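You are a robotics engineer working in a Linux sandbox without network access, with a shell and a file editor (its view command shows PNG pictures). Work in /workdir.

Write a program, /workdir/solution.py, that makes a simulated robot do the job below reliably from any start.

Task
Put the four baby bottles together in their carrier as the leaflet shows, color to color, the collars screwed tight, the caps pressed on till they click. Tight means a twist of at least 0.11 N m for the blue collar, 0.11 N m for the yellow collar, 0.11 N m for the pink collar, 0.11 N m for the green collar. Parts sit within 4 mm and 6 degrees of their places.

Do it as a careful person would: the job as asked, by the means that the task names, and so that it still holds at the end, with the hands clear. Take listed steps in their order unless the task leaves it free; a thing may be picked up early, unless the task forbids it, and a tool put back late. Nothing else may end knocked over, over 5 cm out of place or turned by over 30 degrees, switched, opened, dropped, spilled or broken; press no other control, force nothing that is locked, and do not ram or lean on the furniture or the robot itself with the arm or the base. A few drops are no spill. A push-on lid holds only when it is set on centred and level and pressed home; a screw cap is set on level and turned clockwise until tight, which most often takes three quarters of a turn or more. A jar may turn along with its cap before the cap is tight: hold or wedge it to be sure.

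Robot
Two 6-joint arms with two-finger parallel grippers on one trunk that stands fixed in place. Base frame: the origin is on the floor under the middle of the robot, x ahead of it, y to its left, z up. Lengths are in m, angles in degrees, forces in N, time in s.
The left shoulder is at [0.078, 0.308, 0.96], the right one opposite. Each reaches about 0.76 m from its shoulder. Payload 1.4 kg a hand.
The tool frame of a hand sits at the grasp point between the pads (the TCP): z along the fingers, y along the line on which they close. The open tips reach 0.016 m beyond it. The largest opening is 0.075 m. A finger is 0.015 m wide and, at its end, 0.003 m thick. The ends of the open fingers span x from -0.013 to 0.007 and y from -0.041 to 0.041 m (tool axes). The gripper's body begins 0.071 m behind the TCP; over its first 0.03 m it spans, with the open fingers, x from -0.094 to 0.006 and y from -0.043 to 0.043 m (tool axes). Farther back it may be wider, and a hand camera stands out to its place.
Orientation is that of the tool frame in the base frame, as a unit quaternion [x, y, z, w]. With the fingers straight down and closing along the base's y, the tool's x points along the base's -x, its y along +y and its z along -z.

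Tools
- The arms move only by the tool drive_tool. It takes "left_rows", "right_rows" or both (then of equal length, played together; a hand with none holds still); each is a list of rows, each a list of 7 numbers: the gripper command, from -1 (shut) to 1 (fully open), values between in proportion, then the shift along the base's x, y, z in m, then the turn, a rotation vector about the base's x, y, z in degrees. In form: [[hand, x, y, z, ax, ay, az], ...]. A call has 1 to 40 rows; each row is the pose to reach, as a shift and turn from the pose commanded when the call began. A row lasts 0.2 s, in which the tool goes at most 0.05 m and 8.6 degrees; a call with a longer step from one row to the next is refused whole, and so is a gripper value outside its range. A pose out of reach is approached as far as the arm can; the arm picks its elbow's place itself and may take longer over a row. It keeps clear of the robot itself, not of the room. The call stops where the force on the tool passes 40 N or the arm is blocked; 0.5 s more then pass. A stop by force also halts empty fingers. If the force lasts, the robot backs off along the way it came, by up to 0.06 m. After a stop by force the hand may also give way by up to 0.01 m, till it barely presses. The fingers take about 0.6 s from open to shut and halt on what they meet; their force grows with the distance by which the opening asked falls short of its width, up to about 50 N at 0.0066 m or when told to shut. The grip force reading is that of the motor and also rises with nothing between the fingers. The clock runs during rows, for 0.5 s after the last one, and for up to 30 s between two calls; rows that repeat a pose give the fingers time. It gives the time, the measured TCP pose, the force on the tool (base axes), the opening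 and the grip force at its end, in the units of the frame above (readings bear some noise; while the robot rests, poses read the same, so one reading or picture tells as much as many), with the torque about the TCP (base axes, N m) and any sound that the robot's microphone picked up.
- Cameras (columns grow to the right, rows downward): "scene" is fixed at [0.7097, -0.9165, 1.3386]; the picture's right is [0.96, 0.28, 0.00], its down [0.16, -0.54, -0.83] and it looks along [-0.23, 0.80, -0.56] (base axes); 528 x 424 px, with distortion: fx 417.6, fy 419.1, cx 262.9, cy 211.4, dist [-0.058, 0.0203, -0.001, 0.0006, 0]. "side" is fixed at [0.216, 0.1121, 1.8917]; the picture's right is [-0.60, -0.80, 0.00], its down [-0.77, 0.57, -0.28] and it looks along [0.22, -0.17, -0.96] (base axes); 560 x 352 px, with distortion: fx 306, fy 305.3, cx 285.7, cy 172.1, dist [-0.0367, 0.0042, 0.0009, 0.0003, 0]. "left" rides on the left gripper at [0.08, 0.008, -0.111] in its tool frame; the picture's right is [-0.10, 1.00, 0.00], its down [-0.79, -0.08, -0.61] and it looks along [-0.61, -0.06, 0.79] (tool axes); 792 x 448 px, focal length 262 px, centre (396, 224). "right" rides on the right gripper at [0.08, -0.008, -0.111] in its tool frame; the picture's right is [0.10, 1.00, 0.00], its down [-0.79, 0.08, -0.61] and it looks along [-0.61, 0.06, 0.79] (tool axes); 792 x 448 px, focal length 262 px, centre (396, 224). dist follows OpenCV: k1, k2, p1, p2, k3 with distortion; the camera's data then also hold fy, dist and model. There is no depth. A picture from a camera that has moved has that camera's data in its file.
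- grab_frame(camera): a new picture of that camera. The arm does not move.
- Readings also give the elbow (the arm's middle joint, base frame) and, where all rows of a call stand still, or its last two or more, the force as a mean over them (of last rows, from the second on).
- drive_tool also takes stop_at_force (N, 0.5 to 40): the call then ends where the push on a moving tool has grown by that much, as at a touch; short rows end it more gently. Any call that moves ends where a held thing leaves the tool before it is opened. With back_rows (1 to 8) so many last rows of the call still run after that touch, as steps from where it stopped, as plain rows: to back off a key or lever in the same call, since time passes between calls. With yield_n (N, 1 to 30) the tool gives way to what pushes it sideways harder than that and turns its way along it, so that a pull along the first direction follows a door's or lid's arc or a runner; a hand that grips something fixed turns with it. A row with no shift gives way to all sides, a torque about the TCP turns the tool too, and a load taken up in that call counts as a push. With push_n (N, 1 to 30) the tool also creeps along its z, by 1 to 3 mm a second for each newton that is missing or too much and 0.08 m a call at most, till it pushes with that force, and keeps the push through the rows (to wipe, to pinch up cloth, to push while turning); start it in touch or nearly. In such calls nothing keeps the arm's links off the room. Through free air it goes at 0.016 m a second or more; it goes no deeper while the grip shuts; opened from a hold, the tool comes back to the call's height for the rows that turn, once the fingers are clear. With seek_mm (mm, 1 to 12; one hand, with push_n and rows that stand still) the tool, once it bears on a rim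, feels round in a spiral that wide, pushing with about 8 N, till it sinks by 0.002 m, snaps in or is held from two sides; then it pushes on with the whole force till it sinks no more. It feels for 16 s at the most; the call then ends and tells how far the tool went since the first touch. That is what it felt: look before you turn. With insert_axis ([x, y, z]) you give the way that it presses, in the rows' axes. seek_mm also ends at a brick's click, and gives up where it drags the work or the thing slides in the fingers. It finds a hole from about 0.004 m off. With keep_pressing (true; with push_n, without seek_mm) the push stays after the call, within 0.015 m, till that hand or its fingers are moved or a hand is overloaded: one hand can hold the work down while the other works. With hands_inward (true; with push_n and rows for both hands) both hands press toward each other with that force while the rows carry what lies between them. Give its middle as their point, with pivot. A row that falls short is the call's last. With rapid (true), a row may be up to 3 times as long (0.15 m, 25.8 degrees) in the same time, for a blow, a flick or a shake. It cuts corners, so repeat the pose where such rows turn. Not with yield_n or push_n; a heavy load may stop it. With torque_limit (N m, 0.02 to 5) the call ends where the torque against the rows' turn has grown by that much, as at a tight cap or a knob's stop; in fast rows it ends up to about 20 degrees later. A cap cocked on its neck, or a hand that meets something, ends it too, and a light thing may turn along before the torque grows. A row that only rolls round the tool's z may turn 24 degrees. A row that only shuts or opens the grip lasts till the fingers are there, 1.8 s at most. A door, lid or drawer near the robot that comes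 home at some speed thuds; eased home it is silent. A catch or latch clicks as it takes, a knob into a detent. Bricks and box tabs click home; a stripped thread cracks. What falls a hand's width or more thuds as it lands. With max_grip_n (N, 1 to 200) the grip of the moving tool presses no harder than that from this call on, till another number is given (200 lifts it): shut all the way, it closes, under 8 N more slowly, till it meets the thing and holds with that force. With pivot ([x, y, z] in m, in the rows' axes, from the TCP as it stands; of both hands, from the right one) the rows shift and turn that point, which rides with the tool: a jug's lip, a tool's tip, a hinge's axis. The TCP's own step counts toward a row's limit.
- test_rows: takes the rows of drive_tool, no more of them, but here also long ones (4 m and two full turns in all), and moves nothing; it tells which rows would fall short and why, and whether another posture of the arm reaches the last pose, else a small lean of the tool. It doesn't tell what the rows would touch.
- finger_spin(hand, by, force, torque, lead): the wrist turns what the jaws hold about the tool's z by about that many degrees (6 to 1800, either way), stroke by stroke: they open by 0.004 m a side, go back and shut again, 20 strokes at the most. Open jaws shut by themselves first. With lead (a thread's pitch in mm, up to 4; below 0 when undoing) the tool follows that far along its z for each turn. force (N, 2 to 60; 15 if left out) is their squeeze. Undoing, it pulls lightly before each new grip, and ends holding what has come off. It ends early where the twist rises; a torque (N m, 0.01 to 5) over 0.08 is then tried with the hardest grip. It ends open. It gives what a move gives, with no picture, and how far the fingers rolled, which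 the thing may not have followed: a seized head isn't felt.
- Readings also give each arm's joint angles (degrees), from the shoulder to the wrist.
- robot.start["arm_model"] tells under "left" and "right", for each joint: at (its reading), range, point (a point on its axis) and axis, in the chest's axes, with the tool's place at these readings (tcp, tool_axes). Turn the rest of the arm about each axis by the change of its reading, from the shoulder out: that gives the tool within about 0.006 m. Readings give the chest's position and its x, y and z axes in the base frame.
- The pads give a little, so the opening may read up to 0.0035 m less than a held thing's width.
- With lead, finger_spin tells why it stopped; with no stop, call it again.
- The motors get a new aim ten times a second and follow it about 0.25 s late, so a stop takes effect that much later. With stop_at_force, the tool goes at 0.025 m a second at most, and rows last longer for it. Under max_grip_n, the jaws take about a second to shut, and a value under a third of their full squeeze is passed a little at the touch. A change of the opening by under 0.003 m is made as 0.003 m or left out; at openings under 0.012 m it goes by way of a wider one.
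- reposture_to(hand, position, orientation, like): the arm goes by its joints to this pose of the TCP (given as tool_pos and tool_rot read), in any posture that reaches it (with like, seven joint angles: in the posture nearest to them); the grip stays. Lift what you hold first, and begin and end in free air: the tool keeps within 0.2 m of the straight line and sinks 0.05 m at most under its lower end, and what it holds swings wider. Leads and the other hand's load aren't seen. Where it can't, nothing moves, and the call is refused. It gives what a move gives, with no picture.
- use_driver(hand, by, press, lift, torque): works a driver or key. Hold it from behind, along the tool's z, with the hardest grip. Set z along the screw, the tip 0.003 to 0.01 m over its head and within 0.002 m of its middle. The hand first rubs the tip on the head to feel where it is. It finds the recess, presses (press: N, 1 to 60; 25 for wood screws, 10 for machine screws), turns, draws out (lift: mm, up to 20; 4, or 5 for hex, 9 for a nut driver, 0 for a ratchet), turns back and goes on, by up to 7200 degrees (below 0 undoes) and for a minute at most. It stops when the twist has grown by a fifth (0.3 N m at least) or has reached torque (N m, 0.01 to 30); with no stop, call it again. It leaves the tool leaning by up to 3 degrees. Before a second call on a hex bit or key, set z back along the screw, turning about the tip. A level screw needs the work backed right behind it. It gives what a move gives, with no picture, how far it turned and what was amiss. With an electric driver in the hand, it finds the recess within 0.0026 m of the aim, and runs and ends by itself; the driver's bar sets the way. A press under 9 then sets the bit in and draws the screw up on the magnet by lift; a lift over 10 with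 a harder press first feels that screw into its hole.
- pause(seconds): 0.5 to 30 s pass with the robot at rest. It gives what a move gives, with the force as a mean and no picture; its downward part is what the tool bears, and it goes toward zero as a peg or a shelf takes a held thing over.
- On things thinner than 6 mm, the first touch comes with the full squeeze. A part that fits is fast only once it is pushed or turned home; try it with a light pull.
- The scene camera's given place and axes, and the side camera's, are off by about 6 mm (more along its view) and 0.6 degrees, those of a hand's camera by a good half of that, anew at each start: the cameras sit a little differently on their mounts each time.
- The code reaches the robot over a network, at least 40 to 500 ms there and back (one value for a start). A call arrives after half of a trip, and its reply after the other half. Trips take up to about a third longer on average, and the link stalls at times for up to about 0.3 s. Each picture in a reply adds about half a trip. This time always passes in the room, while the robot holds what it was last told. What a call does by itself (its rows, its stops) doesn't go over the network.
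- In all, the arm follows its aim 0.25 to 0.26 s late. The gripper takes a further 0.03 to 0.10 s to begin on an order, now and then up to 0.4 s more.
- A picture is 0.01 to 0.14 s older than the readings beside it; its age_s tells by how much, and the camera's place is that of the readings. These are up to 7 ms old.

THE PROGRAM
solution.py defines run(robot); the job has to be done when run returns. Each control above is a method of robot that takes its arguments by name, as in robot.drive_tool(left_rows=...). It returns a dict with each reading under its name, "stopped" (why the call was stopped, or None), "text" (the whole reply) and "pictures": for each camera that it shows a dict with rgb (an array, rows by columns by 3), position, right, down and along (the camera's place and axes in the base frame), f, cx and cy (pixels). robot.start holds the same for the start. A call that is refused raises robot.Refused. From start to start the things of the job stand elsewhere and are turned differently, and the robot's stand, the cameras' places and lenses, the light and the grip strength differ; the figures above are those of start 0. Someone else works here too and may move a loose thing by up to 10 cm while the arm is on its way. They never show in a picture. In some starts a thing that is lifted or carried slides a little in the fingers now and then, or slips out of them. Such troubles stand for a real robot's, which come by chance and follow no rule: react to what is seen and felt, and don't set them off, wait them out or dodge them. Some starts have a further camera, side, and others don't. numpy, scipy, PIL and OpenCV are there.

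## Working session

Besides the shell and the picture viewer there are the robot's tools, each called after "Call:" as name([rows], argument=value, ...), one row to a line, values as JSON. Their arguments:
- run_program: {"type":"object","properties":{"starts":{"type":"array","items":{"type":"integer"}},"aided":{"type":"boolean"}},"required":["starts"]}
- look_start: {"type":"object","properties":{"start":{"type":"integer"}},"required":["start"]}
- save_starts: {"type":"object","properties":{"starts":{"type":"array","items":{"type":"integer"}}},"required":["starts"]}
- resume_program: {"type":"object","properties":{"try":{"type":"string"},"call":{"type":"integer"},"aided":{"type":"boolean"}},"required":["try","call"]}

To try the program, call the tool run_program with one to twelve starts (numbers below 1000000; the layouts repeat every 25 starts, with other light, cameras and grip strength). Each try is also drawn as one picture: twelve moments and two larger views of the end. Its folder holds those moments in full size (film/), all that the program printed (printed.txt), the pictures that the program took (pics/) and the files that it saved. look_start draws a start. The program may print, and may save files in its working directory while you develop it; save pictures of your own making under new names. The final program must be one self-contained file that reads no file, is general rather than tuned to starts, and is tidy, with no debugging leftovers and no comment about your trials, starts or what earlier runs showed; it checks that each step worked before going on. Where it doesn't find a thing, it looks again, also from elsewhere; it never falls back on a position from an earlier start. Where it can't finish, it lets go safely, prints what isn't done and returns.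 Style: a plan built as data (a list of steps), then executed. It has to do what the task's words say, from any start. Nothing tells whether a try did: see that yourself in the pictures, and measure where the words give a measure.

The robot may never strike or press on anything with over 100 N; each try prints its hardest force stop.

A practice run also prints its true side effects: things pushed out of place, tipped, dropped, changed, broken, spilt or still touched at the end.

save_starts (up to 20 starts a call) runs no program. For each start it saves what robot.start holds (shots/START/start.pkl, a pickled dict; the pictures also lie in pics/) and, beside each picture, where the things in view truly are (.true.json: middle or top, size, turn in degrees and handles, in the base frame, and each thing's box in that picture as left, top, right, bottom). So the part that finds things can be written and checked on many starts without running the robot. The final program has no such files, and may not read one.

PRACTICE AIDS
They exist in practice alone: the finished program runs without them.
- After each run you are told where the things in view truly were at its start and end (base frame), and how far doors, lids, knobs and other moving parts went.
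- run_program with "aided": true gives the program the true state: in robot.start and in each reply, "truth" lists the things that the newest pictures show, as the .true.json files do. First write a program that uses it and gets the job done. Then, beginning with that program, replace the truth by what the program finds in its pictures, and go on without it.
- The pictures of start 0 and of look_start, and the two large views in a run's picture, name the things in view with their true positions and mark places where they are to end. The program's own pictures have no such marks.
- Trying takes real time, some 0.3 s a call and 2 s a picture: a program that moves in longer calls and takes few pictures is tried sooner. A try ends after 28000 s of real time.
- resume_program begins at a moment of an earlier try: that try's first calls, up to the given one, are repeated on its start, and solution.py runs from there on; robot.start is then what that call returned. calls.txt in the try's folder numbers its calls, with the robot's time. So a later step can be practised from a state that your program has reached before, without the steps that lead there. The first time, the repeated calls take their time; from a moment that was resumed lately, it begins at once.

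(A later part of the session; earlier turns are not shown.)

```bash
cd /workdir && cat src/b_arm.py src/c_calib.py
```

```text
# ---------------------------------------------------------------- one arm with its camera

FULL_OPEN = 0.075
CAMERA_PLACE = np.array([0.08045, 0.0079, -0.11075])
FOOT_LEAN = -0.83 * DEG
FRICTION_LAG = np.array([0.28, 0.65, 0.6, 0.38, 0.36, 0.38]) * DEG


@dataclass
class View:
    """A hand camera's picture, with the joint angles (less their offsets) and the camera's pose."""
    arm: "Arm"
    rgb: np.ndarray
    focal: float
    centre: np.ndarray
    angles: np.ndarray
    opening: float
    pose: np.ndarray = None
    cache: dict = field(default_factory=dict)

    def project(self, points):
        local = apply(invert(self.pose), points)
        return local[..., :2] / np.maximum(local[..., 2:], 1e-3) * self.focal + self.centre

    def rays(self, pixels):
        flat = (pixels - self.centre) / self.focal
        return unit(np.concatenate([flat, np.ones_like(flat[..., :1])], -1) @ self.pose[:3, :3].T)

    @property
    def eye(self):
        return self.pose[:3, 3]

    @property
    def tool(self):
        return self.pose @ invert(self.arm.mount)


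def camera_pose(picture):
    axes = np.array([picture["right"], picture["down"], picture["along"]]).T
    return pose_of(picture["position"], rotvec_of(axes))


class Arm:
    """Moves an arm through true joint angles, making up for offsets, sag and friction."""

    def __init__(self, robot, name):
        self.robot, self.name = robot, name
        self.side = 1 if name == "left" else -1
        model = robot.start["arm_model"][name]
        chest = np.round(robot.start["chest position"], 3)
        self.nominal_root = pose_of(chest + [*model["point"][0][:2], model["point"][1][2]])
        self.middle = np.array([0.42, 0.3 * self.side, 0.85])
        reading = inverse(self.nominal_root, tool_pose(self.middle, 0))[0]
        self.middle_angles = reading + gravity_sag(self.nominal_root, reading)
        self.grip = 1.0
        self.note(robot.start)
        self.command = self.reading.copy()
        tool = pose_of(robot.start[name + "_tool_pos"], rotvec_of(np.array(model["tool_axes"]).T))
        camera = camera_pose(robot.start["pictures"][name])
        self.nominal_mount = invert(tool) @ camera
        self.nominal_mount[:3, 3] = CAMERA_PLACE * [1, self.side, 1]
        self.camera_slip = (tool @ self.nominal_mount)[:3, 3] - camera[:3, 3]
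        self.set_errors(np.zeros(18))
        self.lag = np.stack([np.zeros(6), FRICTION_LAG], 1)
        self.lag_spread = np.tile(np.diag([0.3 * DEG, 0.12 * DEG]) ** 2, (6, 1, 1))

    def set_errors(self, errors):
        """Joint offsets, shift and turn of the camera, shift and turn of the arm's foot.

        In the middle of the workspace the tool's position reads right but for the foot's shift."""
        self.offset = errors[:6].copy()
        self.mount = self.nominal_mount @ pose_of(errors[6:9], errors[9:12])
        root = nudged(self.nominal_root, rotvec=errors[15:] + [0, FOOT_LEAN, 0])
        miss = self.middle - forward(root, self.middle_angles + self.offset)[:3, 3]
        self.root = nudged(root, miss + errors[12:15])

    def note(self, reply):
        """Take over the readings of a reply."""
        angles = np.delete(reply[self.name + "_joint angles"], 2) - np.array([0, 0, 0, 0, 90, 0])
        coarse = angles * DEG * [-self.side, 1, 1, 1, -self.side, -self.side]
        pose = forward(self.nominal_root, coarse)
        pose[:3, 3] = reply[self.name + "_tool_pos"]
        fine = inverse(self.nominal_root, pose)[0]
        self.reading = fine if np.abs(fine - coarse).max() < 0.3 * DEG else coarse
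        self.opening = reply[self.name + "_gripper_width"]
        self.force = np.array(reply[self.name + "_ft_force"])
        self.reply = reply

    @property
    def q(self):
        """The true joint angles."""
        return (self.reading + self.offset + gravity_sag(self.root, self.reading)
                - JOINT_LASH * self.friction_state())

    @property
    def pose(self):
        return forward(self.root, self.q)

    def solve(self, pose):
        """True joint angles for tool poses, and the room that their readings leave."""
        q, room = inverse(self.root, pose)
        reading = q - self.offset
        limits = np.minimum(reading - JOINT_LOW, JOINT_HIGH - reading).min(-1) - 1.5 * DEG
        return q, np.minimum(room, limits)

    def camera_at(self, angles):
        return forward(self.root, angles + self.offset) @ self.mount

    def look(self):
        picture = self.robot.grab_frame(camera=self.name)["pictures"][self.name]
        tool = nudged(camera_pose(picture), self.camera_slip) @ invert(self.nominal_mount)
        reading = inverse(self.nominal_root, tool)[0]
        if np.abs(reading - self.reading).max() < 3 * DEG:
            self.reading = reading
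        centre = np.array([picture["cx"], picture["cy"]]) - 0.5
        return View(self, np.asarray(picture["rgb"]), picture["f"], centre, self.q - self.offset,
                    self.opening, self.pose @ self.mount)

    def send(self, commands, grips=None, **options):
        """Play commanded joint angles as rows."""
        grips = np.broadcast_to(self.grip if grips is None else grips, len(commands))
        commands = np.clip(commands, JOINT_LOW + 0.8 * DEG, JOINT_HIGH - 0.8 * DEG)
        poses = forward(self.nominal_root, commands)
        first = 0
        while first < len(poses):
            base = forward(self.nominal_root, self.command)
            part = poses[first:first + 40]
            turns = rotvec_of(part @ invert(base))
            wide = np.flatnonzero(np.linalg.norm(turns, axis=1) > 165 * DEG)
            count = wide[0] if len(wide) else len(part)
            rows = np.c_[grips[first:first + count], part[:count, :3, 3] - base[:3, 3],
                         turns[:count] / DEG]
            self.note(self.robot.drive_tool(**{self.name + "_rows": rows.tolist()}, **options))
            first += count
            self.command, self.grip = np.array(commands[first - 1]), float(rows[-1, 0])
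            if self.reply["stopped"] or "out of reach" in self.reply["text"]:
                self.lose_command()
                return False
        return True

    def lose_command(self):
        """After a call that set its own aim, the command lies about where the arm rests."""
        self.command = self.reading + self.lag[:, 0]
        self.lag_spread[:, 0, 0] += (0.5 * DEG) ** 2

    def friction_state(self):
        """Where each command lies in its joint's dead band, from -1 to 1."""
        return np.clip((self.command - self.reading - self.lag[:, 0]) / self.lag[:, 1], -1, 1)

    def paced(self, path, speed):
        """Sample a joint path row by row, easing in and out."""
        path = np.asarray(path)
        fine = np.concatenate([np.linspace(a, b, 12, endpoint=False)
                               for a, b in zip(path[:-1], path[1:])] + [path[-1:]])
        poses = forward(self.root, fine)
        metres = np.linalg.norm(np.diff(poses[:, :3, 3], axis=0), axis=1)
        radians = np.linalg.norm(rotvec_of(poses[1:] @ invert(poses[:-1])), axis=1)
        joints = np.abs(np.diff(fine, axis=0)).max(1)
        rows = np.max([metres / 0.04, radians / (6.8 * DEG), joints / (11 * DEG)], 0) / speed
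        along = np.r_[0, np.cumsum(rows + 1e-9)]
        count = int(np.ceil(along[-1] + 1.0))
        weights = np.minimum(1, 0.4 * np.minimum(np.arange(count) + 1.5, count - np.arange(count)))
        while along[-1] > weights.sum():
            weights = np.insert(weights, len(weights) // 2, 1.0)
        marks = np.cumsum(weights) / weights.sum() * along[-1]
        return np.stack([np.interp(marks, along, fine[:, j]) for j in range(6)], 1)

    def follow(self, path, speed=1.0, grip=None, learn=True, hold=1):
        """Go through true joint angles; each command leads its joint by the friction's lag."""
        wanted = self.paced([self.q, *path], speed)
        wanted = wanted - self.offset - gravity_sag(self.root, wanted)
        state, commands = self.friction_state(), []
        before = self.reading - JOINT_LASH * state
        run = np.zeros(6)
        for angles in wanted:
            step = angles - before
            state = np.clip(state + step / (0.08 * DEG), -1, 1)
            run = np.where(run * step >= 0, run + step, step)
            commands.append(angles + self.lag[:, 0] + (self.lag[:, 1] + JOINT_LASH) * state)
            before = angles
        done = self.send(self.spaced(commands + commands[-1:] * hold), grip)
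        if done and learn:
            self.learn_lag(np.where(np.abs(run) > 0.4 * DEG, state, 0),
                           np.abs(wanted[-1] - wanted[0]).max())
        return done

    def spaced(self, commands):
        """Split steps that are too long for one row."""
        out, before = [], self.command
        for command in commands:
            a, b = forward(self.root, np.array([before, command]))
            parts = max(np.linalg.norm(b[:3, 3] - a[:3, 3]) / 0.049,
                        np.linalg.norm(rotvec_of(b @ invert(a))) / (8.4 * DEG))
            parts = 1 if parts <= 1 else int(np.ceil(parts * 1.2))
            out += list(np.linspace(before, command, parts + 1)[1:])
            before = command
        return out

    def learn_lag(self, direction, travel):
        """Kalman update of each joint's bias and friction from where it came to rest."""
        seen = self.command - self.reading
        for j in range(6):
            self.lag_spread[j] += np.diag([0.12 * DEG, 0.04 * DEG]) ** 2 * min(2, 0.15 + 3 * travel)
            h = np.array([1.0, direction[j]])
            miss = seen[j] - self.lag[j] @ h
            if abs(direction[j]) == 1 and abs(miss) < 2.5 * DEG:
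                gain = self.lag_spread[j] @ h / (h @ self.lag_spread[j] @ h + (0.06 * DEG) ** 2)
                self.lag[j] += gain * miss
                self.lag_spread[j] -= np.outer(gain, h @ self.lag_spread[j])
        self.lag[:, 1] = np.clip(self.lag[:, 1], 0.4 * FRICTION_LAG, 2.2 * FRICTION_LAG)

    def line(self, goal, start=None):
        """Joint path of a straight move of the tool."""
        start = self.pose if start is None else start
        move, spin = goal[:3, 3] - start[:3, 3], rotvec_of(goal @ invert(start))
        count = int(max(np.linalg.norm(move) / 0.015, np.linalg.norm(spin) / (5 * DEG))) + 1
        poses = np.array([nudged(start, move * t, spin * t) for t in np.arange(1, count + 1) / count])
        path, room = self.solve(poses)
        if room[-1] < 0 or room.min() < -1.5 * DEG:
            raise Failed("a straight move leaves the arm's reach")
        return list(path)

    def slide(self, goal, speed=0.5, **options):
        return self.follow(self.line(goal), speed, **options)

    def settle(self, goal, tolerance=0.7 * MM, tries=4, onward=None):
        """Come to rest on a pose: joints that are off take a short run-up to break their friction."""
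        target = self.solve(goal)[0]
        points, axes = joint_lines(self.root, target)
        levers = np.linalg.norm(np.cross(axes, goal[:3, 3] - points), axis=1) + 0.03
        heading = np.zeros(6) if onward is None else self.solve(onward)[0] - target
        for _ in range(tries):
            miss = target - self.q
            error = (goal[:3, 3] - self.pose[:3, 3]) * [1, 1, 0.5]
            if np.linalg.norm(error) < tolerance and np.abs(miss).max() < 0.6 * DEG:
                break
            off = np.abs(miss) * levers > 0.35 * tolerance
            way = np.sign(np.where(np.abs(heading) > 0.3 * DEG, heading, miss))
            run_up = np.where(off & (miss * way < 0.6 * DEG), target - way * 0.6 * DEG, self.q)
            final = np.where(off, target, self.q)
            self.rows_through([run_up, (run_up + 3 * final) / 4, final], np.where(off, way, 0))
        return goal[:3, 3] - self.pose[:3, 3]

    def rows_through(self, path, way):
        """One row for each set of angles; the joints with a way end moving that way."""
        wanted = np.array(path) - self.offset - gravity_sag(self.root, np.array(path))
        first = np.where(np.abs(wanted[0] - self.reading) > 0.02 * DEG,
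                         np.sign(wanted[0] - self.reading), way)
        commands = [np.where(way == 0, self.command, angles + self.lag[:, 0] + self.lag[:, 1] * lead)
                    for angles, lead in zip(wanted, [first] + [way] * len(path))]
        if self.send(self.spaced(commands[:1] + commands + commands[-1:])):
            self.learn_lag(way, 0.0)


# ---------------------------------------------------------------- self-calibration from the survey

ARM_PRIOR = np.r_[np.array([0.4, 0.4, 0.6, 3, 1.5, 2]) * DEG,
                  np.repeat([3.2 * MM, 0.25 * DEG, 1 * MM, 0.25 * DEG], 3)]
VIEW_PRIOR = np.repeat([0.2 * MM, 0.05 * DEG], 3)


def keypoints(view):
    """Pixels, descriptors and pixel noise of features, found in a stereographic projection."""
    def to_pixels(points):
        flat = (points - [460, 324]) / 420
        widening = 1 / np.maximum(1 - (flat ** 2).sum(-1, keepdims=True) / 4, 0.05)
        return flat * widening * view.focal + view.centre

    lookup = to_pixels(np.stack(np.meshgrid(np.arange(920), np.arange(648)), -1)).astype(np.float32)
    grey = cv2.remap(cv2.cvtColor(view.rgb, cv2.COLOR_RGB2GRAY), lookup, None, cv2.INTER_CUBIC,
                     borderMode=cv2.BORDER_REPLICATE)
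    free = cv2.remap(1 - own_hand_mask(view, margin=14), lookup, None, cv2.INTER_NEAREST)
    sift = cv2.SIFT_create(1800, contrastThreshold=0.01, enable_precise_upscale=True)
    points, words = sift.detectAndCompute(grey, cv2.erode(free, np.ones((5, 5))))
    if len(points) < 2:
        return np.zeros((2, 2)), np.zeros((2, 128), np.float32), np.ones(2)
    return (to_pixels(np.array([p.pt for p in points])), np.sqrt(words / words.sum(1, keepdims=True)),
            np.array([np.hypot(0.4, 0.06 * p.size) for p in points]))


def matching(view_a, keys_a, view_b, keys_b):
    """Index pairs of features that look alike and agree on one motion between the views."""
    alike = keys_a[1] @ keys_b[1].T
    a, b = np.arange(len(alike)), alike.argmax(1)
    best, mutual = alike[a, b], alike.argmax(0)[b] == a
    alike[a, b] = 0
    keep = mutual & (1 - best < 0.6 * (1 - alike.max(1)))
    a, b = a[keep], b[keep]
    across = unit(np.cross(view_a.rays(keys_a[0][a]), view_b.eye - view_a.eye))
    keep = np.abs((across * view_b.rays(keys_b[0][b])).sum(1)) < 0.3
    a, b = a[keep], b[keep]
    if len(a) < 14:
        return []
    inliers = cv2.findEssentialMat((keys_a[0][a] - view_a.centre) / view_a.focal,
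                                   (keys_b[0][b] - view_b.centre) / view_b.focal,
                                   np.eye(3), cv2.RANSAC, 0.99, 1.0 / view_a.focal)[1]
    if inliers is None or inliers.sum() < 12:
        return []
    return zip(a[inliers[:, 0] > 0], b[inliers[:, 0] > 0])


def nearest_point(eyes, rays):
    """The point nearest to a bundle of rays."""
    across = np.eye(3) - rays[:, :, None] * rays[:, None, :]
    return np.linalg.solve(across.sum(0) + 1e-9 * np.eye(3), np.einsum("nij,nj->i", across, eyes))


def feature_tracks(views):
    """Scene points, and their sightings as rows of view, point, column, row and noise."""
    keys = [keypoints(view) for view in views]
    groups = DisjointSet()
    for i, j in combinations(range(len(views)), 2):
        for a, b in matching(views[i], keys[i], views[j], keys[j]):
            groups.add((i, a))
            groups.add((j, b))
            groups.merge((i, a), (j, b))
    points, sightings = [], []
    for track in map(sorted, groups.subsets()):
        eyes = np.array([views[i].eye for i, _ in track])
        rays = np.array([views[i].rays(keys[i][0][k]) for i, k in track])
        if len(dict(track)) < len(track) or (rays @ rays.T).min() > np.cos(8 * DEG):
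            continue
        point = nearest_point(eyes, rays)
        if ((point - eyes) * rays).sum(1).min() > 0.08 and point[0] > 0.15 and point @ point < 6:
            sightings += [(i, len(points), *keys[i][0][k], keys[i][2][k]) for i, k in track]
            points.append(point)
    if len(points) < 100:
        raise Failed("the survey shows too little to calibrate the arms")
    return np.array(points), np.array(sightings)


def pose_sensitivity(view):
    """Shift and turn of a camera for each of its arm's errors (see Arm.set_errors)."""
    arm = view.arm
    points, axes = joint_lines(arm.root, view.angles + arm.offset)
    middle_points, middle_axes = joint_lines(arm.root, arm.middle_angles + arm.offset)
    moves = np.cross(axes, view.eye - points) - np.cross(middle_axes, arm.middle - middle_points)
    foot = np.eye(6)
    foot[:3, 3:] = -skew(view.eye - arm.middle)
    return np.c_[np.c_[moves, axes].T, np.kron(np.eye(2), view.pose[:3, :3]), foot]


def pixel_sensitivity(poses, points):
    """Points in the picture plane, and their change with a shift of the points."""
    local = np.einsum("...ji,...j->...i", poses[..., :3, :3], points - poses[..., :3, 3])
    depth = np.maximum(local[..., 2:], 0.01)
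    flat = local[..., :2] / depth
    slopes = np.concatenate([np.broadcast_to(np.eye(2), flat.shape + (2,)), -flat[..., None]], -1)
    return flat, slopes / depth[..., None] @ np.swapaxes(poses[..., :3, :3], -1, -2)


def calibrate(arms, views):
    """Bundle adjustment for the arms' joint offsets, camera mounts and feet; returns the scene points."""
    points, sightings = feature_tracks(views)
    seen_in, seen = sightings[:, 0].astype(int), sightings[:, 1].astype(int)
    focal = np.array([view.focal for view in views])[seen_in, None]
    target = (sightings[:, 2:4] - np.array([view.centre for view in views])[seen_in]) / focal
    count, shared = len(views), 18 * len(arms)
    prior = np.r_[np.tile(ARM_PRIOR, len(arms)), np.tile(VIEW_PRIOR, count)] ** -2.0
    values = np.zeros(len(prior))
    for step in range(45):
        basis = np.c_[np.zeros((6 * count, shared)), np.eye(6 * count)]
        for i, view in enumerate(views):
            first = 18 * arms.index(view.arm)
            basis[6 * i:6 * i + 6, first:first + 18] = pose_sensitivity(view)
        poses = np.array([view.pose for view in views])[seen_in]
        flat, by_point = pixel_sensitivity(poses, points[seen])
        miss = (flat - target) * focal / sightings[:, 4:]
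        size = np.linalg.norm(miss, axis=1, keepdims=True)
        weight = 1 / np.sqrt(1 + (size / max(1.0, 30 * 0.8 ** step)) ** 2)
        miss, by_point = miss * weight, by_point * (weight * focal / sightings[:, 4:])[..., None]
        by_pose = np.concatenate([-by_point, by_point @ skew(points[seen] - poses[:, :3, 3])], 2)
        point_block = np.tile(np.eye(3), (len(points), 1, 1))
        point_pull, pose_pull = np.zeros((len(points), 3)), np.zeros((count, 6))
        pose_block, mixed = np.zeros((count, 6, 6)), np.zeros((len(points), count, 6, 3))
        np.add.at(point_block, seen, by_point.transpose(0, 2, 1) @ by_point)
        np.add.at(pose_block, seen_in, by_pose.transpose(0, 2, 1) @ by_pose)
        np.add.at(point_pull, seen, np.einsum("nki,nk->ni", by_point, miss))
        np.add.at(pose_pull, seen_in, np.einsum("nki,nk->ni", by_pose, miss))
        mixed[seen, seen_in] = by_pose.transpose(0, 2, 1) @ by_point
        mixed, spread = mixed.reshape(len(points), -1, 3), np.linalg.inv(point_block)
        carried = mixed @ spread
        normal = block_diag(*pose_block) - np.tensordot(carried, mixed, ([0, 2], [0, 2]))
        pull = pose_pull.ravel() - np.einsum("nij,nj->i", carried, point_pull)
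        DEBUG.update(S=normal, g=pull, B=basis, v0=values.copy())
        normal = basis.T @ normal @ basis + np.diag(prior)
        change = -np.linalg.solve(normal, basis.T @ pull + prior * values)
        points -= np.einsum("nij,nj->ni", spread, point_pull + (basis @ change) @ mixed)
        values += change
        for arm, own in zip(arms, values[:shared].reshape(-1, 18)):
            arm.set_errors(own)
        for view, own in zip(views, values[shared:].reshape(-1, 6)):
            view.pose = nudged(view.arm.camera_at(view.angles), own[:3], own[3:])
    DEBUG.update(values=values, cov=np.linalg.inv(normal), size=size[:, 0], seen_in=seen_in, seen=seen)
    if np.median(size) > 1.5:
        raise Failed("the arms' calibration does not fit the survey")
    return points[np.bincount(seen, size[:, 0] < 1.5, len(points)) >= 3]
```

```bash
cd /workdir && cat src/d_shapes.py src/e_fit.py src/debug.py dev.py probe_survey.py
```

```text
# ---------------------------------------------------------------- solid shapes

class Lathe:
    """A body of revolution about z. Its section runs from the bottom over the outside to the top,
    as rows of radius, height (mm) and whether that ring shows as an edge."""

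    CELL = 0.5 * MM
    RIM = 0.03

    def __init__(self, section):
        section = np.array(section, float)
        self.corners, self.shows = section[:, :2] * MM, section[:, 2] > 0
        self.radius, self.height = self.corners.max(0)
        self.middle = np.array([0, 0, self.height / 2])
        self.reach = np.hypot(self.radius, self.height / 2)
        steps = np.roll(self.corners, -1, 0) - self.corners
        self.normals = unit(steps[:, ::-1] * [1, -1])
        counts = np.ceil(np.linalg.norm(steps, axis=1) / (3 * MM)).astype(int)
        counts[(self.corners[:, 0] == 0) & (steps[:, 0] == 0)] = 0
        self.face = np.repeat(np.arange(len(steps)), counts)
        share = np.concatenate([(np.arange(n) + 0.5) / max(n, 1) for n in counts])
        self.skin = self.corners[self.face] + share[:, None] * steps[self.face]
        grid = np.stack(np.meshgrid(np.arange(0, self.radius + self.RIM, self.CELL),
                                    np.arange(-self.RIM, self.height + self.RIM, self.CELL),
                                    indexing="ij"), -1)
        offsets, steps = grid[:, :, None] - self.corners[counts > 0], steps[counts > 0]
        along = np.clip((offsets * steps).sum(-1) / (steps ** 2).sum(-1), 0, 1)
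        self.field = np.linalg.norm(offsets - along[..., None] * steps, axis=-1).min(-1)
        inside = np.zeros(self.field.shape, np.uint8)
        polygon = (self.corners + [0, self.RIM])[:, ::-1] / self.CELL
        cv2.fillPoly(inside, [np.round(16 * polygon).astype(np.int32)], 1, shift=4)
        self.field[inside > 0] *= -1

    def distance(self, points):
        i = np.hypot(points[..., 0], points[..., 1]) / self.CELL + 0.5
        j = (points[..., 2] + self.RIM) / self.CELL + 0.5
        rows, columns = self.field.shape
        return self.field[np.minimum(i, rows - 1).astype(int), np.clip(j, 0, columns - 1).astype(int)]

    @staticmethod
    def spun(section, angle):
        """Points of the section, turned about the axis."""
        return np.stack(np.broadcast_arrays(section[..., 0] * np.cos(angle),
                                            section[..., 0] * np.sin(angle), section[..., 1]), -1)

    def surface(self, spacing, low=-1.0, high=1.0):
        """Points spread over the surface between two heights."""
        rings = np.r_[self.skin[::max(1, round(spacing / (3 * MM)))], self.corners]
        return np.concatenate([
            self.spun(ring, np.linspace(0, 2 * np.pi, int(6.3 * ring[0] / spacing) + 1, False) + k)
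            for k, ring in enumerate(rings) if low <= ring[1] <= high])

    def contour(self, eye):
        """Points and directions of the edges and outlines that face an eye."""
        angle = np.linspace(0, 2 * np.pi, 40, endpoint=False)[:, None]
        rings = self.spun(self.corners, angle)
        facing = [((eye - rings) * self.spun(normals, angle)).sum(-1) > 0
                  for normals in (self.normals, np.roll(self.normals, 1, 0))]
        shown = (facing[0] != facing[1]) | (facing[0] & self.shows)
        shown &= (self.corners[:, 0] > 10 * MM) | (np.arange(40)[:, None] % 2 == 0)
        rings = rings[shown & (self.corners[:, 0] > 0)]
        points, directions = [rings], [unit(np.cross(UP, rings))]
        normals = self.normals[self.face]
        cosine = ((self.skin - [0, eye[2]]) * normals).sum(1) / (
            normals[:, 0] * np.hypot(eye[0], eye[1]) + 1e-12)
        limb = np.abs(cosine) < 1
        for side in (-1, 1):
            angle = np.arctan2(eye[1], eye[0]) + side * np.arccos(cosine[limb])
            points.append(self.spun(self.skin[limb], angle))
            directions.append(self.spun(normals[limb, ::-1] * [-1, 1], angle))
        return np.concatenate(points), np.concatenate(directions)


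class Tray:
    """A rectangular plate (mm) with a row of like bodies standing on it."""

    def __init__(self, size, body=None, places=()):
        self.half = np.array(size) * MM / 2
        self.body, self.places = body, np.reshape(places, (-1, 3)) * MM
        self.middle = self.half * UP
        self.reach = np.linalg.norm(self.half)
        corners = np.array([[-1, -1, 2], [1, -1, 2], [1, 1, 2], [-1, 1, 2]]) * self.half
        steps = np.roll(corners, -1, 0) - corners
        counts = (np.linalg.norm(steps, axis=1) / (6 * MM)).astype(int)
        self.rim = np.concatenate([corner + step * (np.arange(n)[:, None] + 0.5) / n
                                   for corner, step, n in zip(corners, steps, counts)])
        self.along = np.repeat(unit(steps), counts, 0)

    def distance(self, points):
        out = (np.abs(points - self.middle) - self.half).max(-1)
        for place in self.places:
            out = np.minimum(out, self.body.distance(points - place))
        return out

    def surface(self, spacing):
        x, y = (np.linspace(-h, h, int(2 * h / spacing) + 2) for h in self.half[:2])
        top = np.stack(np.meshgrid(x, y, 2 * self.half[2]), -1).reshape(-1, 3)
        return np.concatenate([top] + [self.body.surface(spacing) + place for place in self.places])

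    def contour(self, eye):
        near = ((eye - self.rim) * np.cross(self.along, UP)).sum(1) > 0
        points, directions = [self.rim, self.rim[near] * [1, 1, 0]], [self.along, self.along[near]]
        for place in self.places:
            more = self.body.contour(eye - place)
            points.append(more[0] + place)
            directions.append(more[1])
        return np.concatenate(points), np.concatenate(directions)


SHAPES = {
    "bottle": Lathe([(0, 0, 0), (24, 0, 0), (26, 2, 0), (26, 64, 1), (26, 82, 1), (26, 88, 0), (23, 97, 0), (18, 103, 0),
                     (18, 118, 1), (15.5, 118, 1), (15.5, 103, 0), (24, 88, 0), (24, 3, 0), (0, 3, 0)]),
    "tube": Lathe([(0, 0, 0), (3.5, 0, 1), (3.5, 70, 0), (14, 95, 0), (14, 99, 0), (18, 99, 1), (18, 101.5, 1),
                   (9, 101.5, 0), (9, 114, 1), (0, 114, 0)]),
    "nipple": Lathe([(0, 0, 0), (17.5, 0, 1), (17.5, 2.5, 1), (13, 2.5, 0), (12.5, 10, 0), (10, 18, 0), (5, 26, 0),
                     (5, 40, 0), (3, 42, 0), (0, 42, 0)]),
    "collar": Lathe([(19, 0, 1), (24, 0, 1), (24, 11.5, 0), (21.5, 12, 0), (21.5, 16, 0), (20.5, 19, 1), (13.3, 19, 1),
                     (13.3, 17, 0), (19, 17, 0)]),
    "cap": Lathe([(22, 0, 1), (23.7, 0, 1), (22.5, 40, 0), (19.5, 49, 1), (0, 50, 0), (0, 48, 0), (21, 46, 0)]),
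    "carrier": Tray((330, 90, 6), Lathe([(28.5, 0, 0), (33, 0, 0), (33, 16, 1), (33, 26, 1), (33, 30, 0), (28.5, 30, 1)]),
                    [(x, 0, 6) for x in (-120, -40, 40, 120)]),
}


@dataclass(eq=False)
class Thing:
    """A part or a piece of the workplace, with its pose (origin at the middle of its foot)."""
    kind: str
    colour: str
    pose: np.ndarray = None

    @property
    def shape(self):
        return SHAPES[self.kind]

    @property
    def middle(self):
        return apply(self.pose, self.shape.middle)

    @property
    def tilt(self):
        return angle_between(self.pose[:3, 2], UP)

    def __str__(self):
        return f"{self.colour} {self.kind}"


# ---------------------------------------------------------------- the hand (tool axes)

def block(*levels):
    """Corners of a convex block, from levels of z, x from, x to, y from and y to (mm)."""
    return MM * np.array([(x, y, level[0]) for level in levels for x in level[1:3] for y in level[3:]])


FINGER = (block((16.5, -5.5, 6.3, 0, 2.5), (-12, -30, 6.3, 0, 8)),
          block((-12, -30, 6.3, 0, 8), (-38, -54, 6.3, 0, 19)),
          block((-38, -54, 6.3, 0, 19), (-52, -88, 6.3, 0, 24), (-70, -88, 6.3, 0, 24)))
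PALM = (block((-62, -94, 6.3, -38, 38), (-88, -94, 6.3, -44, 44)),
        block((-88, -96, -14, -30, 30), (-195, -74, -14, -30, 30)))
LENS = (block((-106, 70, 101, -19, 19), (-136, 70, 101, -19, 19)),
        block((-119, -14, 70, -12, 12), (-127, -14, 70, -12, 12)))
BLOCK_PLANES = [np.unique(ConvexHull(corners).equations.round(6), axis=0) for corners in FINGER + PALM]


def hand_hides(view, points, margin=2 * MM):
    """Whether the hand lies between its own camera and the points."""
    eye, ends = view.arm.mount[:3, 3], apply(invert(view.tool), points)
    hidden = np.zeros(len(points), bool)
    for k, planes in enumerate(BLOCK_PLANES):
        for side in (-1, 1) if k < len(FINGER) else (1,):
            normals = planes[:, :3] * [1, side, 1]
            room = margin - planes[:, 3] + planes[:, 1] * view.opening / 2 * (k < len(FINGER))
            room, rate = room - normals @ eye, (ends - eye) @ normals.T + 1e-12
            enter = np.where(rate < 0, room / rate, 0).max(1)
            hidden |= enter < np.where(rate > 0, room / rate, 1).min(1).clip(max=1)
    return hidden


def own_hand_mask(view, margin):
    """The pixels that the camera's own hand covers, and so many more around them."""
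    mask = np.zeros(view.rgb.shape[:2], np.uint8)
    fingers = [(corners + [0, view.opening / 2, 0]) * [1, side, 1] for corners in FINGER for side in (-1, 1)]
    for corners in fingers + list(PALM):
        pixels = view.project(apply(view.tool, corners)).clip(-5000, 5000)
        cv2.fillConvexPoly(mask, cv2.convexHull(np.round(pixels).astype(np.int32)), 1)
    return cv2.dilate(mask, np.ones((2 * margin + 1, 2 * margin + 1), np.uint8))


# ---------------------------------------------------------------- fitting shapes to edges

EDGE_COLOURS = np.array([[0.25, 0.4, 0.15], [0.9, -0.9, 0], [0.35, 0.35, -0.7]], np.float32)


def sample(image, pixels):
    """Interpolated values of a picture at pixels of shape (n, m, 2)."""
    return cv2.remap(image, pixels.astype(np.float32), None, cv2.INTER_LINEAR,
                     borderMode=cv2.BORDER_REPLICATE)


def blocked(thing, eye, points, margin):
    """Whether a thing lies between an eye and the points."""
    hidden = np.zeros(len(points), bool)
    back = invert(thing.pose)
    points = apply(back, points)
    rays = unit(apply(back, eye) - points)
    to_middle = thing.shape.middle - points
    nearest = (to_middle * rays).sum(1)
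    chord = (thing.shape.reach + 2 * MM) ** 2 - (to_middle ** 2).sum(1) + nearest ** 2
    chord = np.sqrt(np.maximum(chord, 0))
    near = np.flatnonzero((chord > 0) & (nearest + chord > 2 * MM))
    if len(near):
        first = np.maximum(nearest - chord, 2 * MM + 2 * max(margin, 0))[near]
        steps = first[:, None] + (nearest[near] + chord[near] - first)[:, None] * np.linspace(0, 1, 36) ** 1.4
        path = points[near, None] + rays[near, None] * steps[..., None]
        hidden[near] = thing.shape.distance(path).min(1) < margin
    return hidden


def in_sight(view, points, others=()):
    """Whether points lie in the picture, hidden neither by the hand nor by other things."""
    pixels = view.project(points)
    seen = (pixels > 4).all(1) & (pixels < 2 * view.centre - 4).all(1)
    seen[seen] = ~hand_hides(view, points[seen])
    for other in others:
        seen[seen] = ~blocked(other, view.eye, points[seen], 0.6 * MM)
    return seen


def in_the_way(view, thing, others):
    """The other things that may hide some of a thing."""
    ray = thing.middle - view.eye
    found = []
    for other in others:
        if other is not thing and other.pose is not None and other.kind != "board":
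            share = np.clip((other.middle - view.eye) @ ray / (ray @ ray), 0, 1)
            apart = np.linalg.norm(view.eye + share * ray - other.middle)
            if apart < other.shape.reach + share * thing.shape.reach:
                found.append(other)
    return found


def visible_contour(view, thing, others):
    """Points and directions (the thing's axes) of the edges that a view shows."""
    points, directions = thing.shape.contour(apply(invert(thing.pose), view.eye))
    world = apply(thing.pose, points)
    seen = in_sight(view, world, in_the_way(view, thing, others))
    seen[seen] = ~blocked(thing, view.eye, world[seen], -0.45 * MM)
    return points[seen], directions[seen]


def edge_offsets(view, pixels, normals, spread):
    """Distance along each normal to the likeliest edge, and that edge's contrast."""
    if "smooth" not in view.cache:
        view.cache["smooth"] = cv2.GaussianBlur(view.rgb, (0, 0), 0.6)
    half = int(2 * spread + 2.5)
    steps = np.arange(-half, half + 1)
    lines = pixels[:, None] + normals[:, None] * steps[:, None]
    sideways = 1.3 * normals[:, None, ::-1] * [1, -1]
    colours = sum(sample(view.cache["smooth"], lines + k * sideways).astype(np.float32)
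                  for k in (-1, 0, 1)) / 3
    contrast = np.linalg.norm((colours[:, 2:] - colours[:, :-2]) @ EDGE_COLOURS.T, axis=2)
    contrast /= colours.mean((1, 2))[:, None] + 25
    before, here, after = contrast[:, :-2], contrast[:, 1:-1], contrast[:, 2:]
    offsets = steps[2:-2] + 0.5 * (after - before) / np.maximum(2 * here - before - after, 1e-6)
    peaks = np.where((here >= before) & (here > after), here, 0)
    best = (np.sqrt(peaks) * np.exp(-0.5 * (offsets / spread) ** 2)).argmax(1)
    rows = np.arange(len(best))
    return offsets[rows, best].clip(-half, half), peaks[rows, best]


@dataclass
class Fit:
    """A fitted pose, the share of its edges that the pictures bear out, and its uncertainty."""
    pose: np.ndarray
    support: float
    edges: int
    spread: np.ndarray


def fit_edges(thing, views, others, leeway, slack=3.0, rounds=8):
    """Move a thing until its edges lie on those in the pictures.

    leeway: how far its middle and its turn (base axes) may stray; slack: search range in pixels."""
    start, moved = thing.pose, Thing(thing.kind, thing.colour, thing.pose)
    others = [other for other in others if other is not thing]
    prior = np.linalg.inv(leeway) if np.ndim(leeway) == 2 else np.diag(np.asarray(leeway) ** -2.0)
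    for k, spread in enumerate(np.geomspace(slack, 1.0, rounds)):
        if k % 3 == 0:
            contours = [visible_contour(view, moved, others) for view in views]
        middle = moved.middle
        normal, backed, count = prior.copy(), 0.0, 0
        pull = -prior @ np.r_[middle - thing.middle, rotvec_of(moved.pose @ invert(start))]
        for view, (points, directions) in zip(views, contours):
            if not len(points):
                continue
            points = apply(moved.pose, points)
            flat, slopes = pixel_sensitivity(view.pose, points)
            along = np.einsum("nij,nj->ni", slopes, directions @ moved.pose[:3, :3].T)
            across = unit(along)[:, ::-1] * [1, -1]
            offsets, contrast = edge_offsets(view, flat * view.focal + view.centre, across, spread)
            by_shift = np.einsum("ni,nij->nj", across, slopes) * view.focal
            rows = np.c_[by_shift, np.cross(points - middle, by_shift)]
            clear = contrast ** 2 / (contrast ** 2 + 0.06 ** 2)
            weight = clear / (1 + (offsets / (0.6 * spread)) ** 2)
            normal += (rows.T * weight) @ rows
            pull += rows.T @ (weight * offsets)
            backed += (clear * np.exp(-0.5 * (offsets / 0.8) ** 2)).sum()
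            count += len(points)
        step = np.linalg.solve(normal, pull)
        moved.pose = shift(*(middle + step[:3])) @ pose_of((0, 0, 0), step[3:]) @ shift(*-middle) @ moved.pose
    return Fit(moved.pose, backed / max(count, 1), count, np.linalg.inv(normal))

DEBUG={}
def overlay(view,things,c,half,size=320,others=None):
    z=unit(c-view.eye); x=unit(np.cross(z,UP)); R=np.array([x,np.cross(z,x),z]).T; f=size/2/half*np.linalg.norm(c-view.eye)
    H=np.array([[view.focal,0,view.centre[0]],[0,view.focal,view.centre[1]],[0,0,1]])@view.pose[:3,:3].T@R@np.linalg.inv([[f,0,size/2],[0,f,size/2],[0,0,1]])
    im=cv2.warpPerspective(view.rgb[...,::-1],H,(size,size),flags=cv2.INTER_CUBIC|cv2.WARP_INVERSE_MAP)
    for t in things:
        if t.pose is None: continue
        p=apply(t.pose,visible_contour(view,t,things if others is None else others)[0]); u=(p-view.eye)@R; u=u[:,:2]/u[:,2:]*f+size/2
        for a,b in u.clip(-99,9999): cv2.circle(im,(int(a*4),int(b*4)),3,(0,0,255),-1,cv2.LINE_AA,2)
    return im
"""offline helpers"""
import pickle,glob,types,sys,time,json
import numpy as np
np.set_printoptions(precision=2,suppress=True,linewidth=190)
def lib(*extra):
    m=types.ModuleType('lib'); sys.modules['lib']=m
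    for f in extra: exec(compile(open('/workdir/src/'+f+'.py').read(),'/workdir/src/'+f+'.py','exec'),m.__dict__)
    return m
class FakeRobot:
    def __init__(s,k=0): s.start=pickle.load(open(f'/workdir/shots/{k%25}/start.pkl','rb'))
def load_views(L,path,k=0):
    log=pickle.load(open(path,'rb')); r=FakeRobot(k); A=[L.Arm(r,n) for n in('left','right')]; V=[]; last={}
    for e in log:
        a=A[e['hand']=='right']
        rgb=e['rgb'] if e['rgb'].ndim==3 else L.cv2.imdecode(e['rgb'],1)
        if 'angles' not in e:
            d=e['reading']-last.get(a.name,a.solve(L.tool_pose((0.25,0.42*a.side,0.98),15*a.side))[0]); last[a.name]=e['reading']
            e['angles']=e['reading']+L.gravity_sag(a.root,e['reading'])-L.JOINT_LASH*np.clip(d/.002,-1,1)
        v=L.View(a,rgb,261.6,np.array([395.5,223.5]),e['angles'],e['opening'],a.camera_at(e['angles'])); v.cache['e']=e; V.append(v)
    return A,V
def calibrated(L,run,k,n=28):
    import os
    A,V=load_views(L,f'runs/{run}/log.pkl',k); f=f'runs/{run}/cal.pkl'
    if not os.path.exists(f):
        X=L.calibrate(A,V[:n]); pickle.dump(([(a.offset,a.mount,a.root) for a in A],[v.pose for v in V[:n]],X,dict(L.DEBUG)),open(f,'wb'))
    c,P,X,D=pickle.load(open(f,'rb')); L.DEBUG.update(D)
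    for a,o in zip(A,c): a.offset,a.mount,a.root=o
    for i,v in enumerate(V): v.pose=P[i] if i<n else v.arm.camera_at(v.angles)
    return A,V,X
def crop(v,c,half,zoom=4):
    import cv2
    u=v.project(np.array([c]))[0]; r=int(half*v.focal/((c-v.eye)@v.pose[:3,2]))
    o=u-r; M=np.array([[zoom,0,-o[0]*zoom],[0,zoom,-o[1]*zoom]])
    return M,2*r*zoom

DEV=['011_start16','011_start21']+[f'012_start{k}' for k in range(100,112)]
def layout(p): return int(p.split('start')[1])%25
def true_things(L,k):
    from truth import truth
    out=[]
    for t in truth(k):
        n=t['name']; kind=[x for x in('carrier','tube','nipple','collar','cap','bottle') if x in n][0]
        col=n.split()[0] if n.split()[0] in('blue','yellow','pink','green') else {'carrier':'white','tube':'teal','nipple':'beige'}[kind]
        th=L.Thing(kind,col); th.pose=L.shift(*t['centre'])@L.turn(2,t['yaw']*L.DEG)@L.shift(*-th.shape.middle)
        if kind=='carrier': th.pose[2,3]=.74
        th.t=t; out.append(th)
    return out
def near_views(L,V,th,n=8):
    s=[]
    for v in V:
        P=L.apply(th.pose,th.shape.surface(.015)); s.append(L.in_sight(v,P).mean()**2/np.linalg.norm(v.eye-th.middle))
    return [V[i] for i in np.argsort(s)[::-1][:n] if s[i]>0]

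import pickle,time
np.set_printoptions(precision=2,suppress=True,linewidth=170)
SURVEY=[((0.30, 0.47, 0.95), 25, 0, 25),((0.28, 0.51, 0.96), -25, 0, -35),((0.42, 0.51, 1.06), 65, 25, 80),((0.24, 0.30, 1.00), -20, 30, 95),
((0.34, 0.08, 0.97), -40, 40, 65),((0.37, 0.21, 0.97), -100, 45, -30),((0.42, 0.01, 0.96), -90, 20, -10),((0.49, 0.31, 0.96), -30, 45, -30),
((0.46, 0.01, 1.02), -10, 25, -45),((0.45, 0.05, 0.96), -5, 40, -30),((0.31, 0.14, 0.98), -15, 45, -85),((0.44, 0.35, 0.95), 5, 0, -65),
((0.42, 0.57, 0.96), 25, 10, -30),((0.44, 0.58, 0.95), 0, 35, -5)]
LOG=[]
def shot(a,**k):
    v=a.look(); LOG.append(dict(hand=a.name,rgb=cv2.imencode('.png',v.rgb)[1].ravel(),angles=v.angles,opening=v.opening,**k)); return v
def park(a): a.follow([a.solve(tool_pose((0.25,0.42*a.side,0.98),15*a.side))[0]])
def survey(robot):
    A=[Arm(robot,n) for n in('left','right')]; V=[]
    for a in A: park(a)
    for a in A:
        s=a.side
        for p,yaw,pitch,roll in SURVEY:
            q,room=a.solve(tool_pose((p[0],p[1]*s,p[2]),yaw*s,pitch,roll*s))
            a.follow([q]); V.append(shot(a))
        park(a)
    return A,V
```

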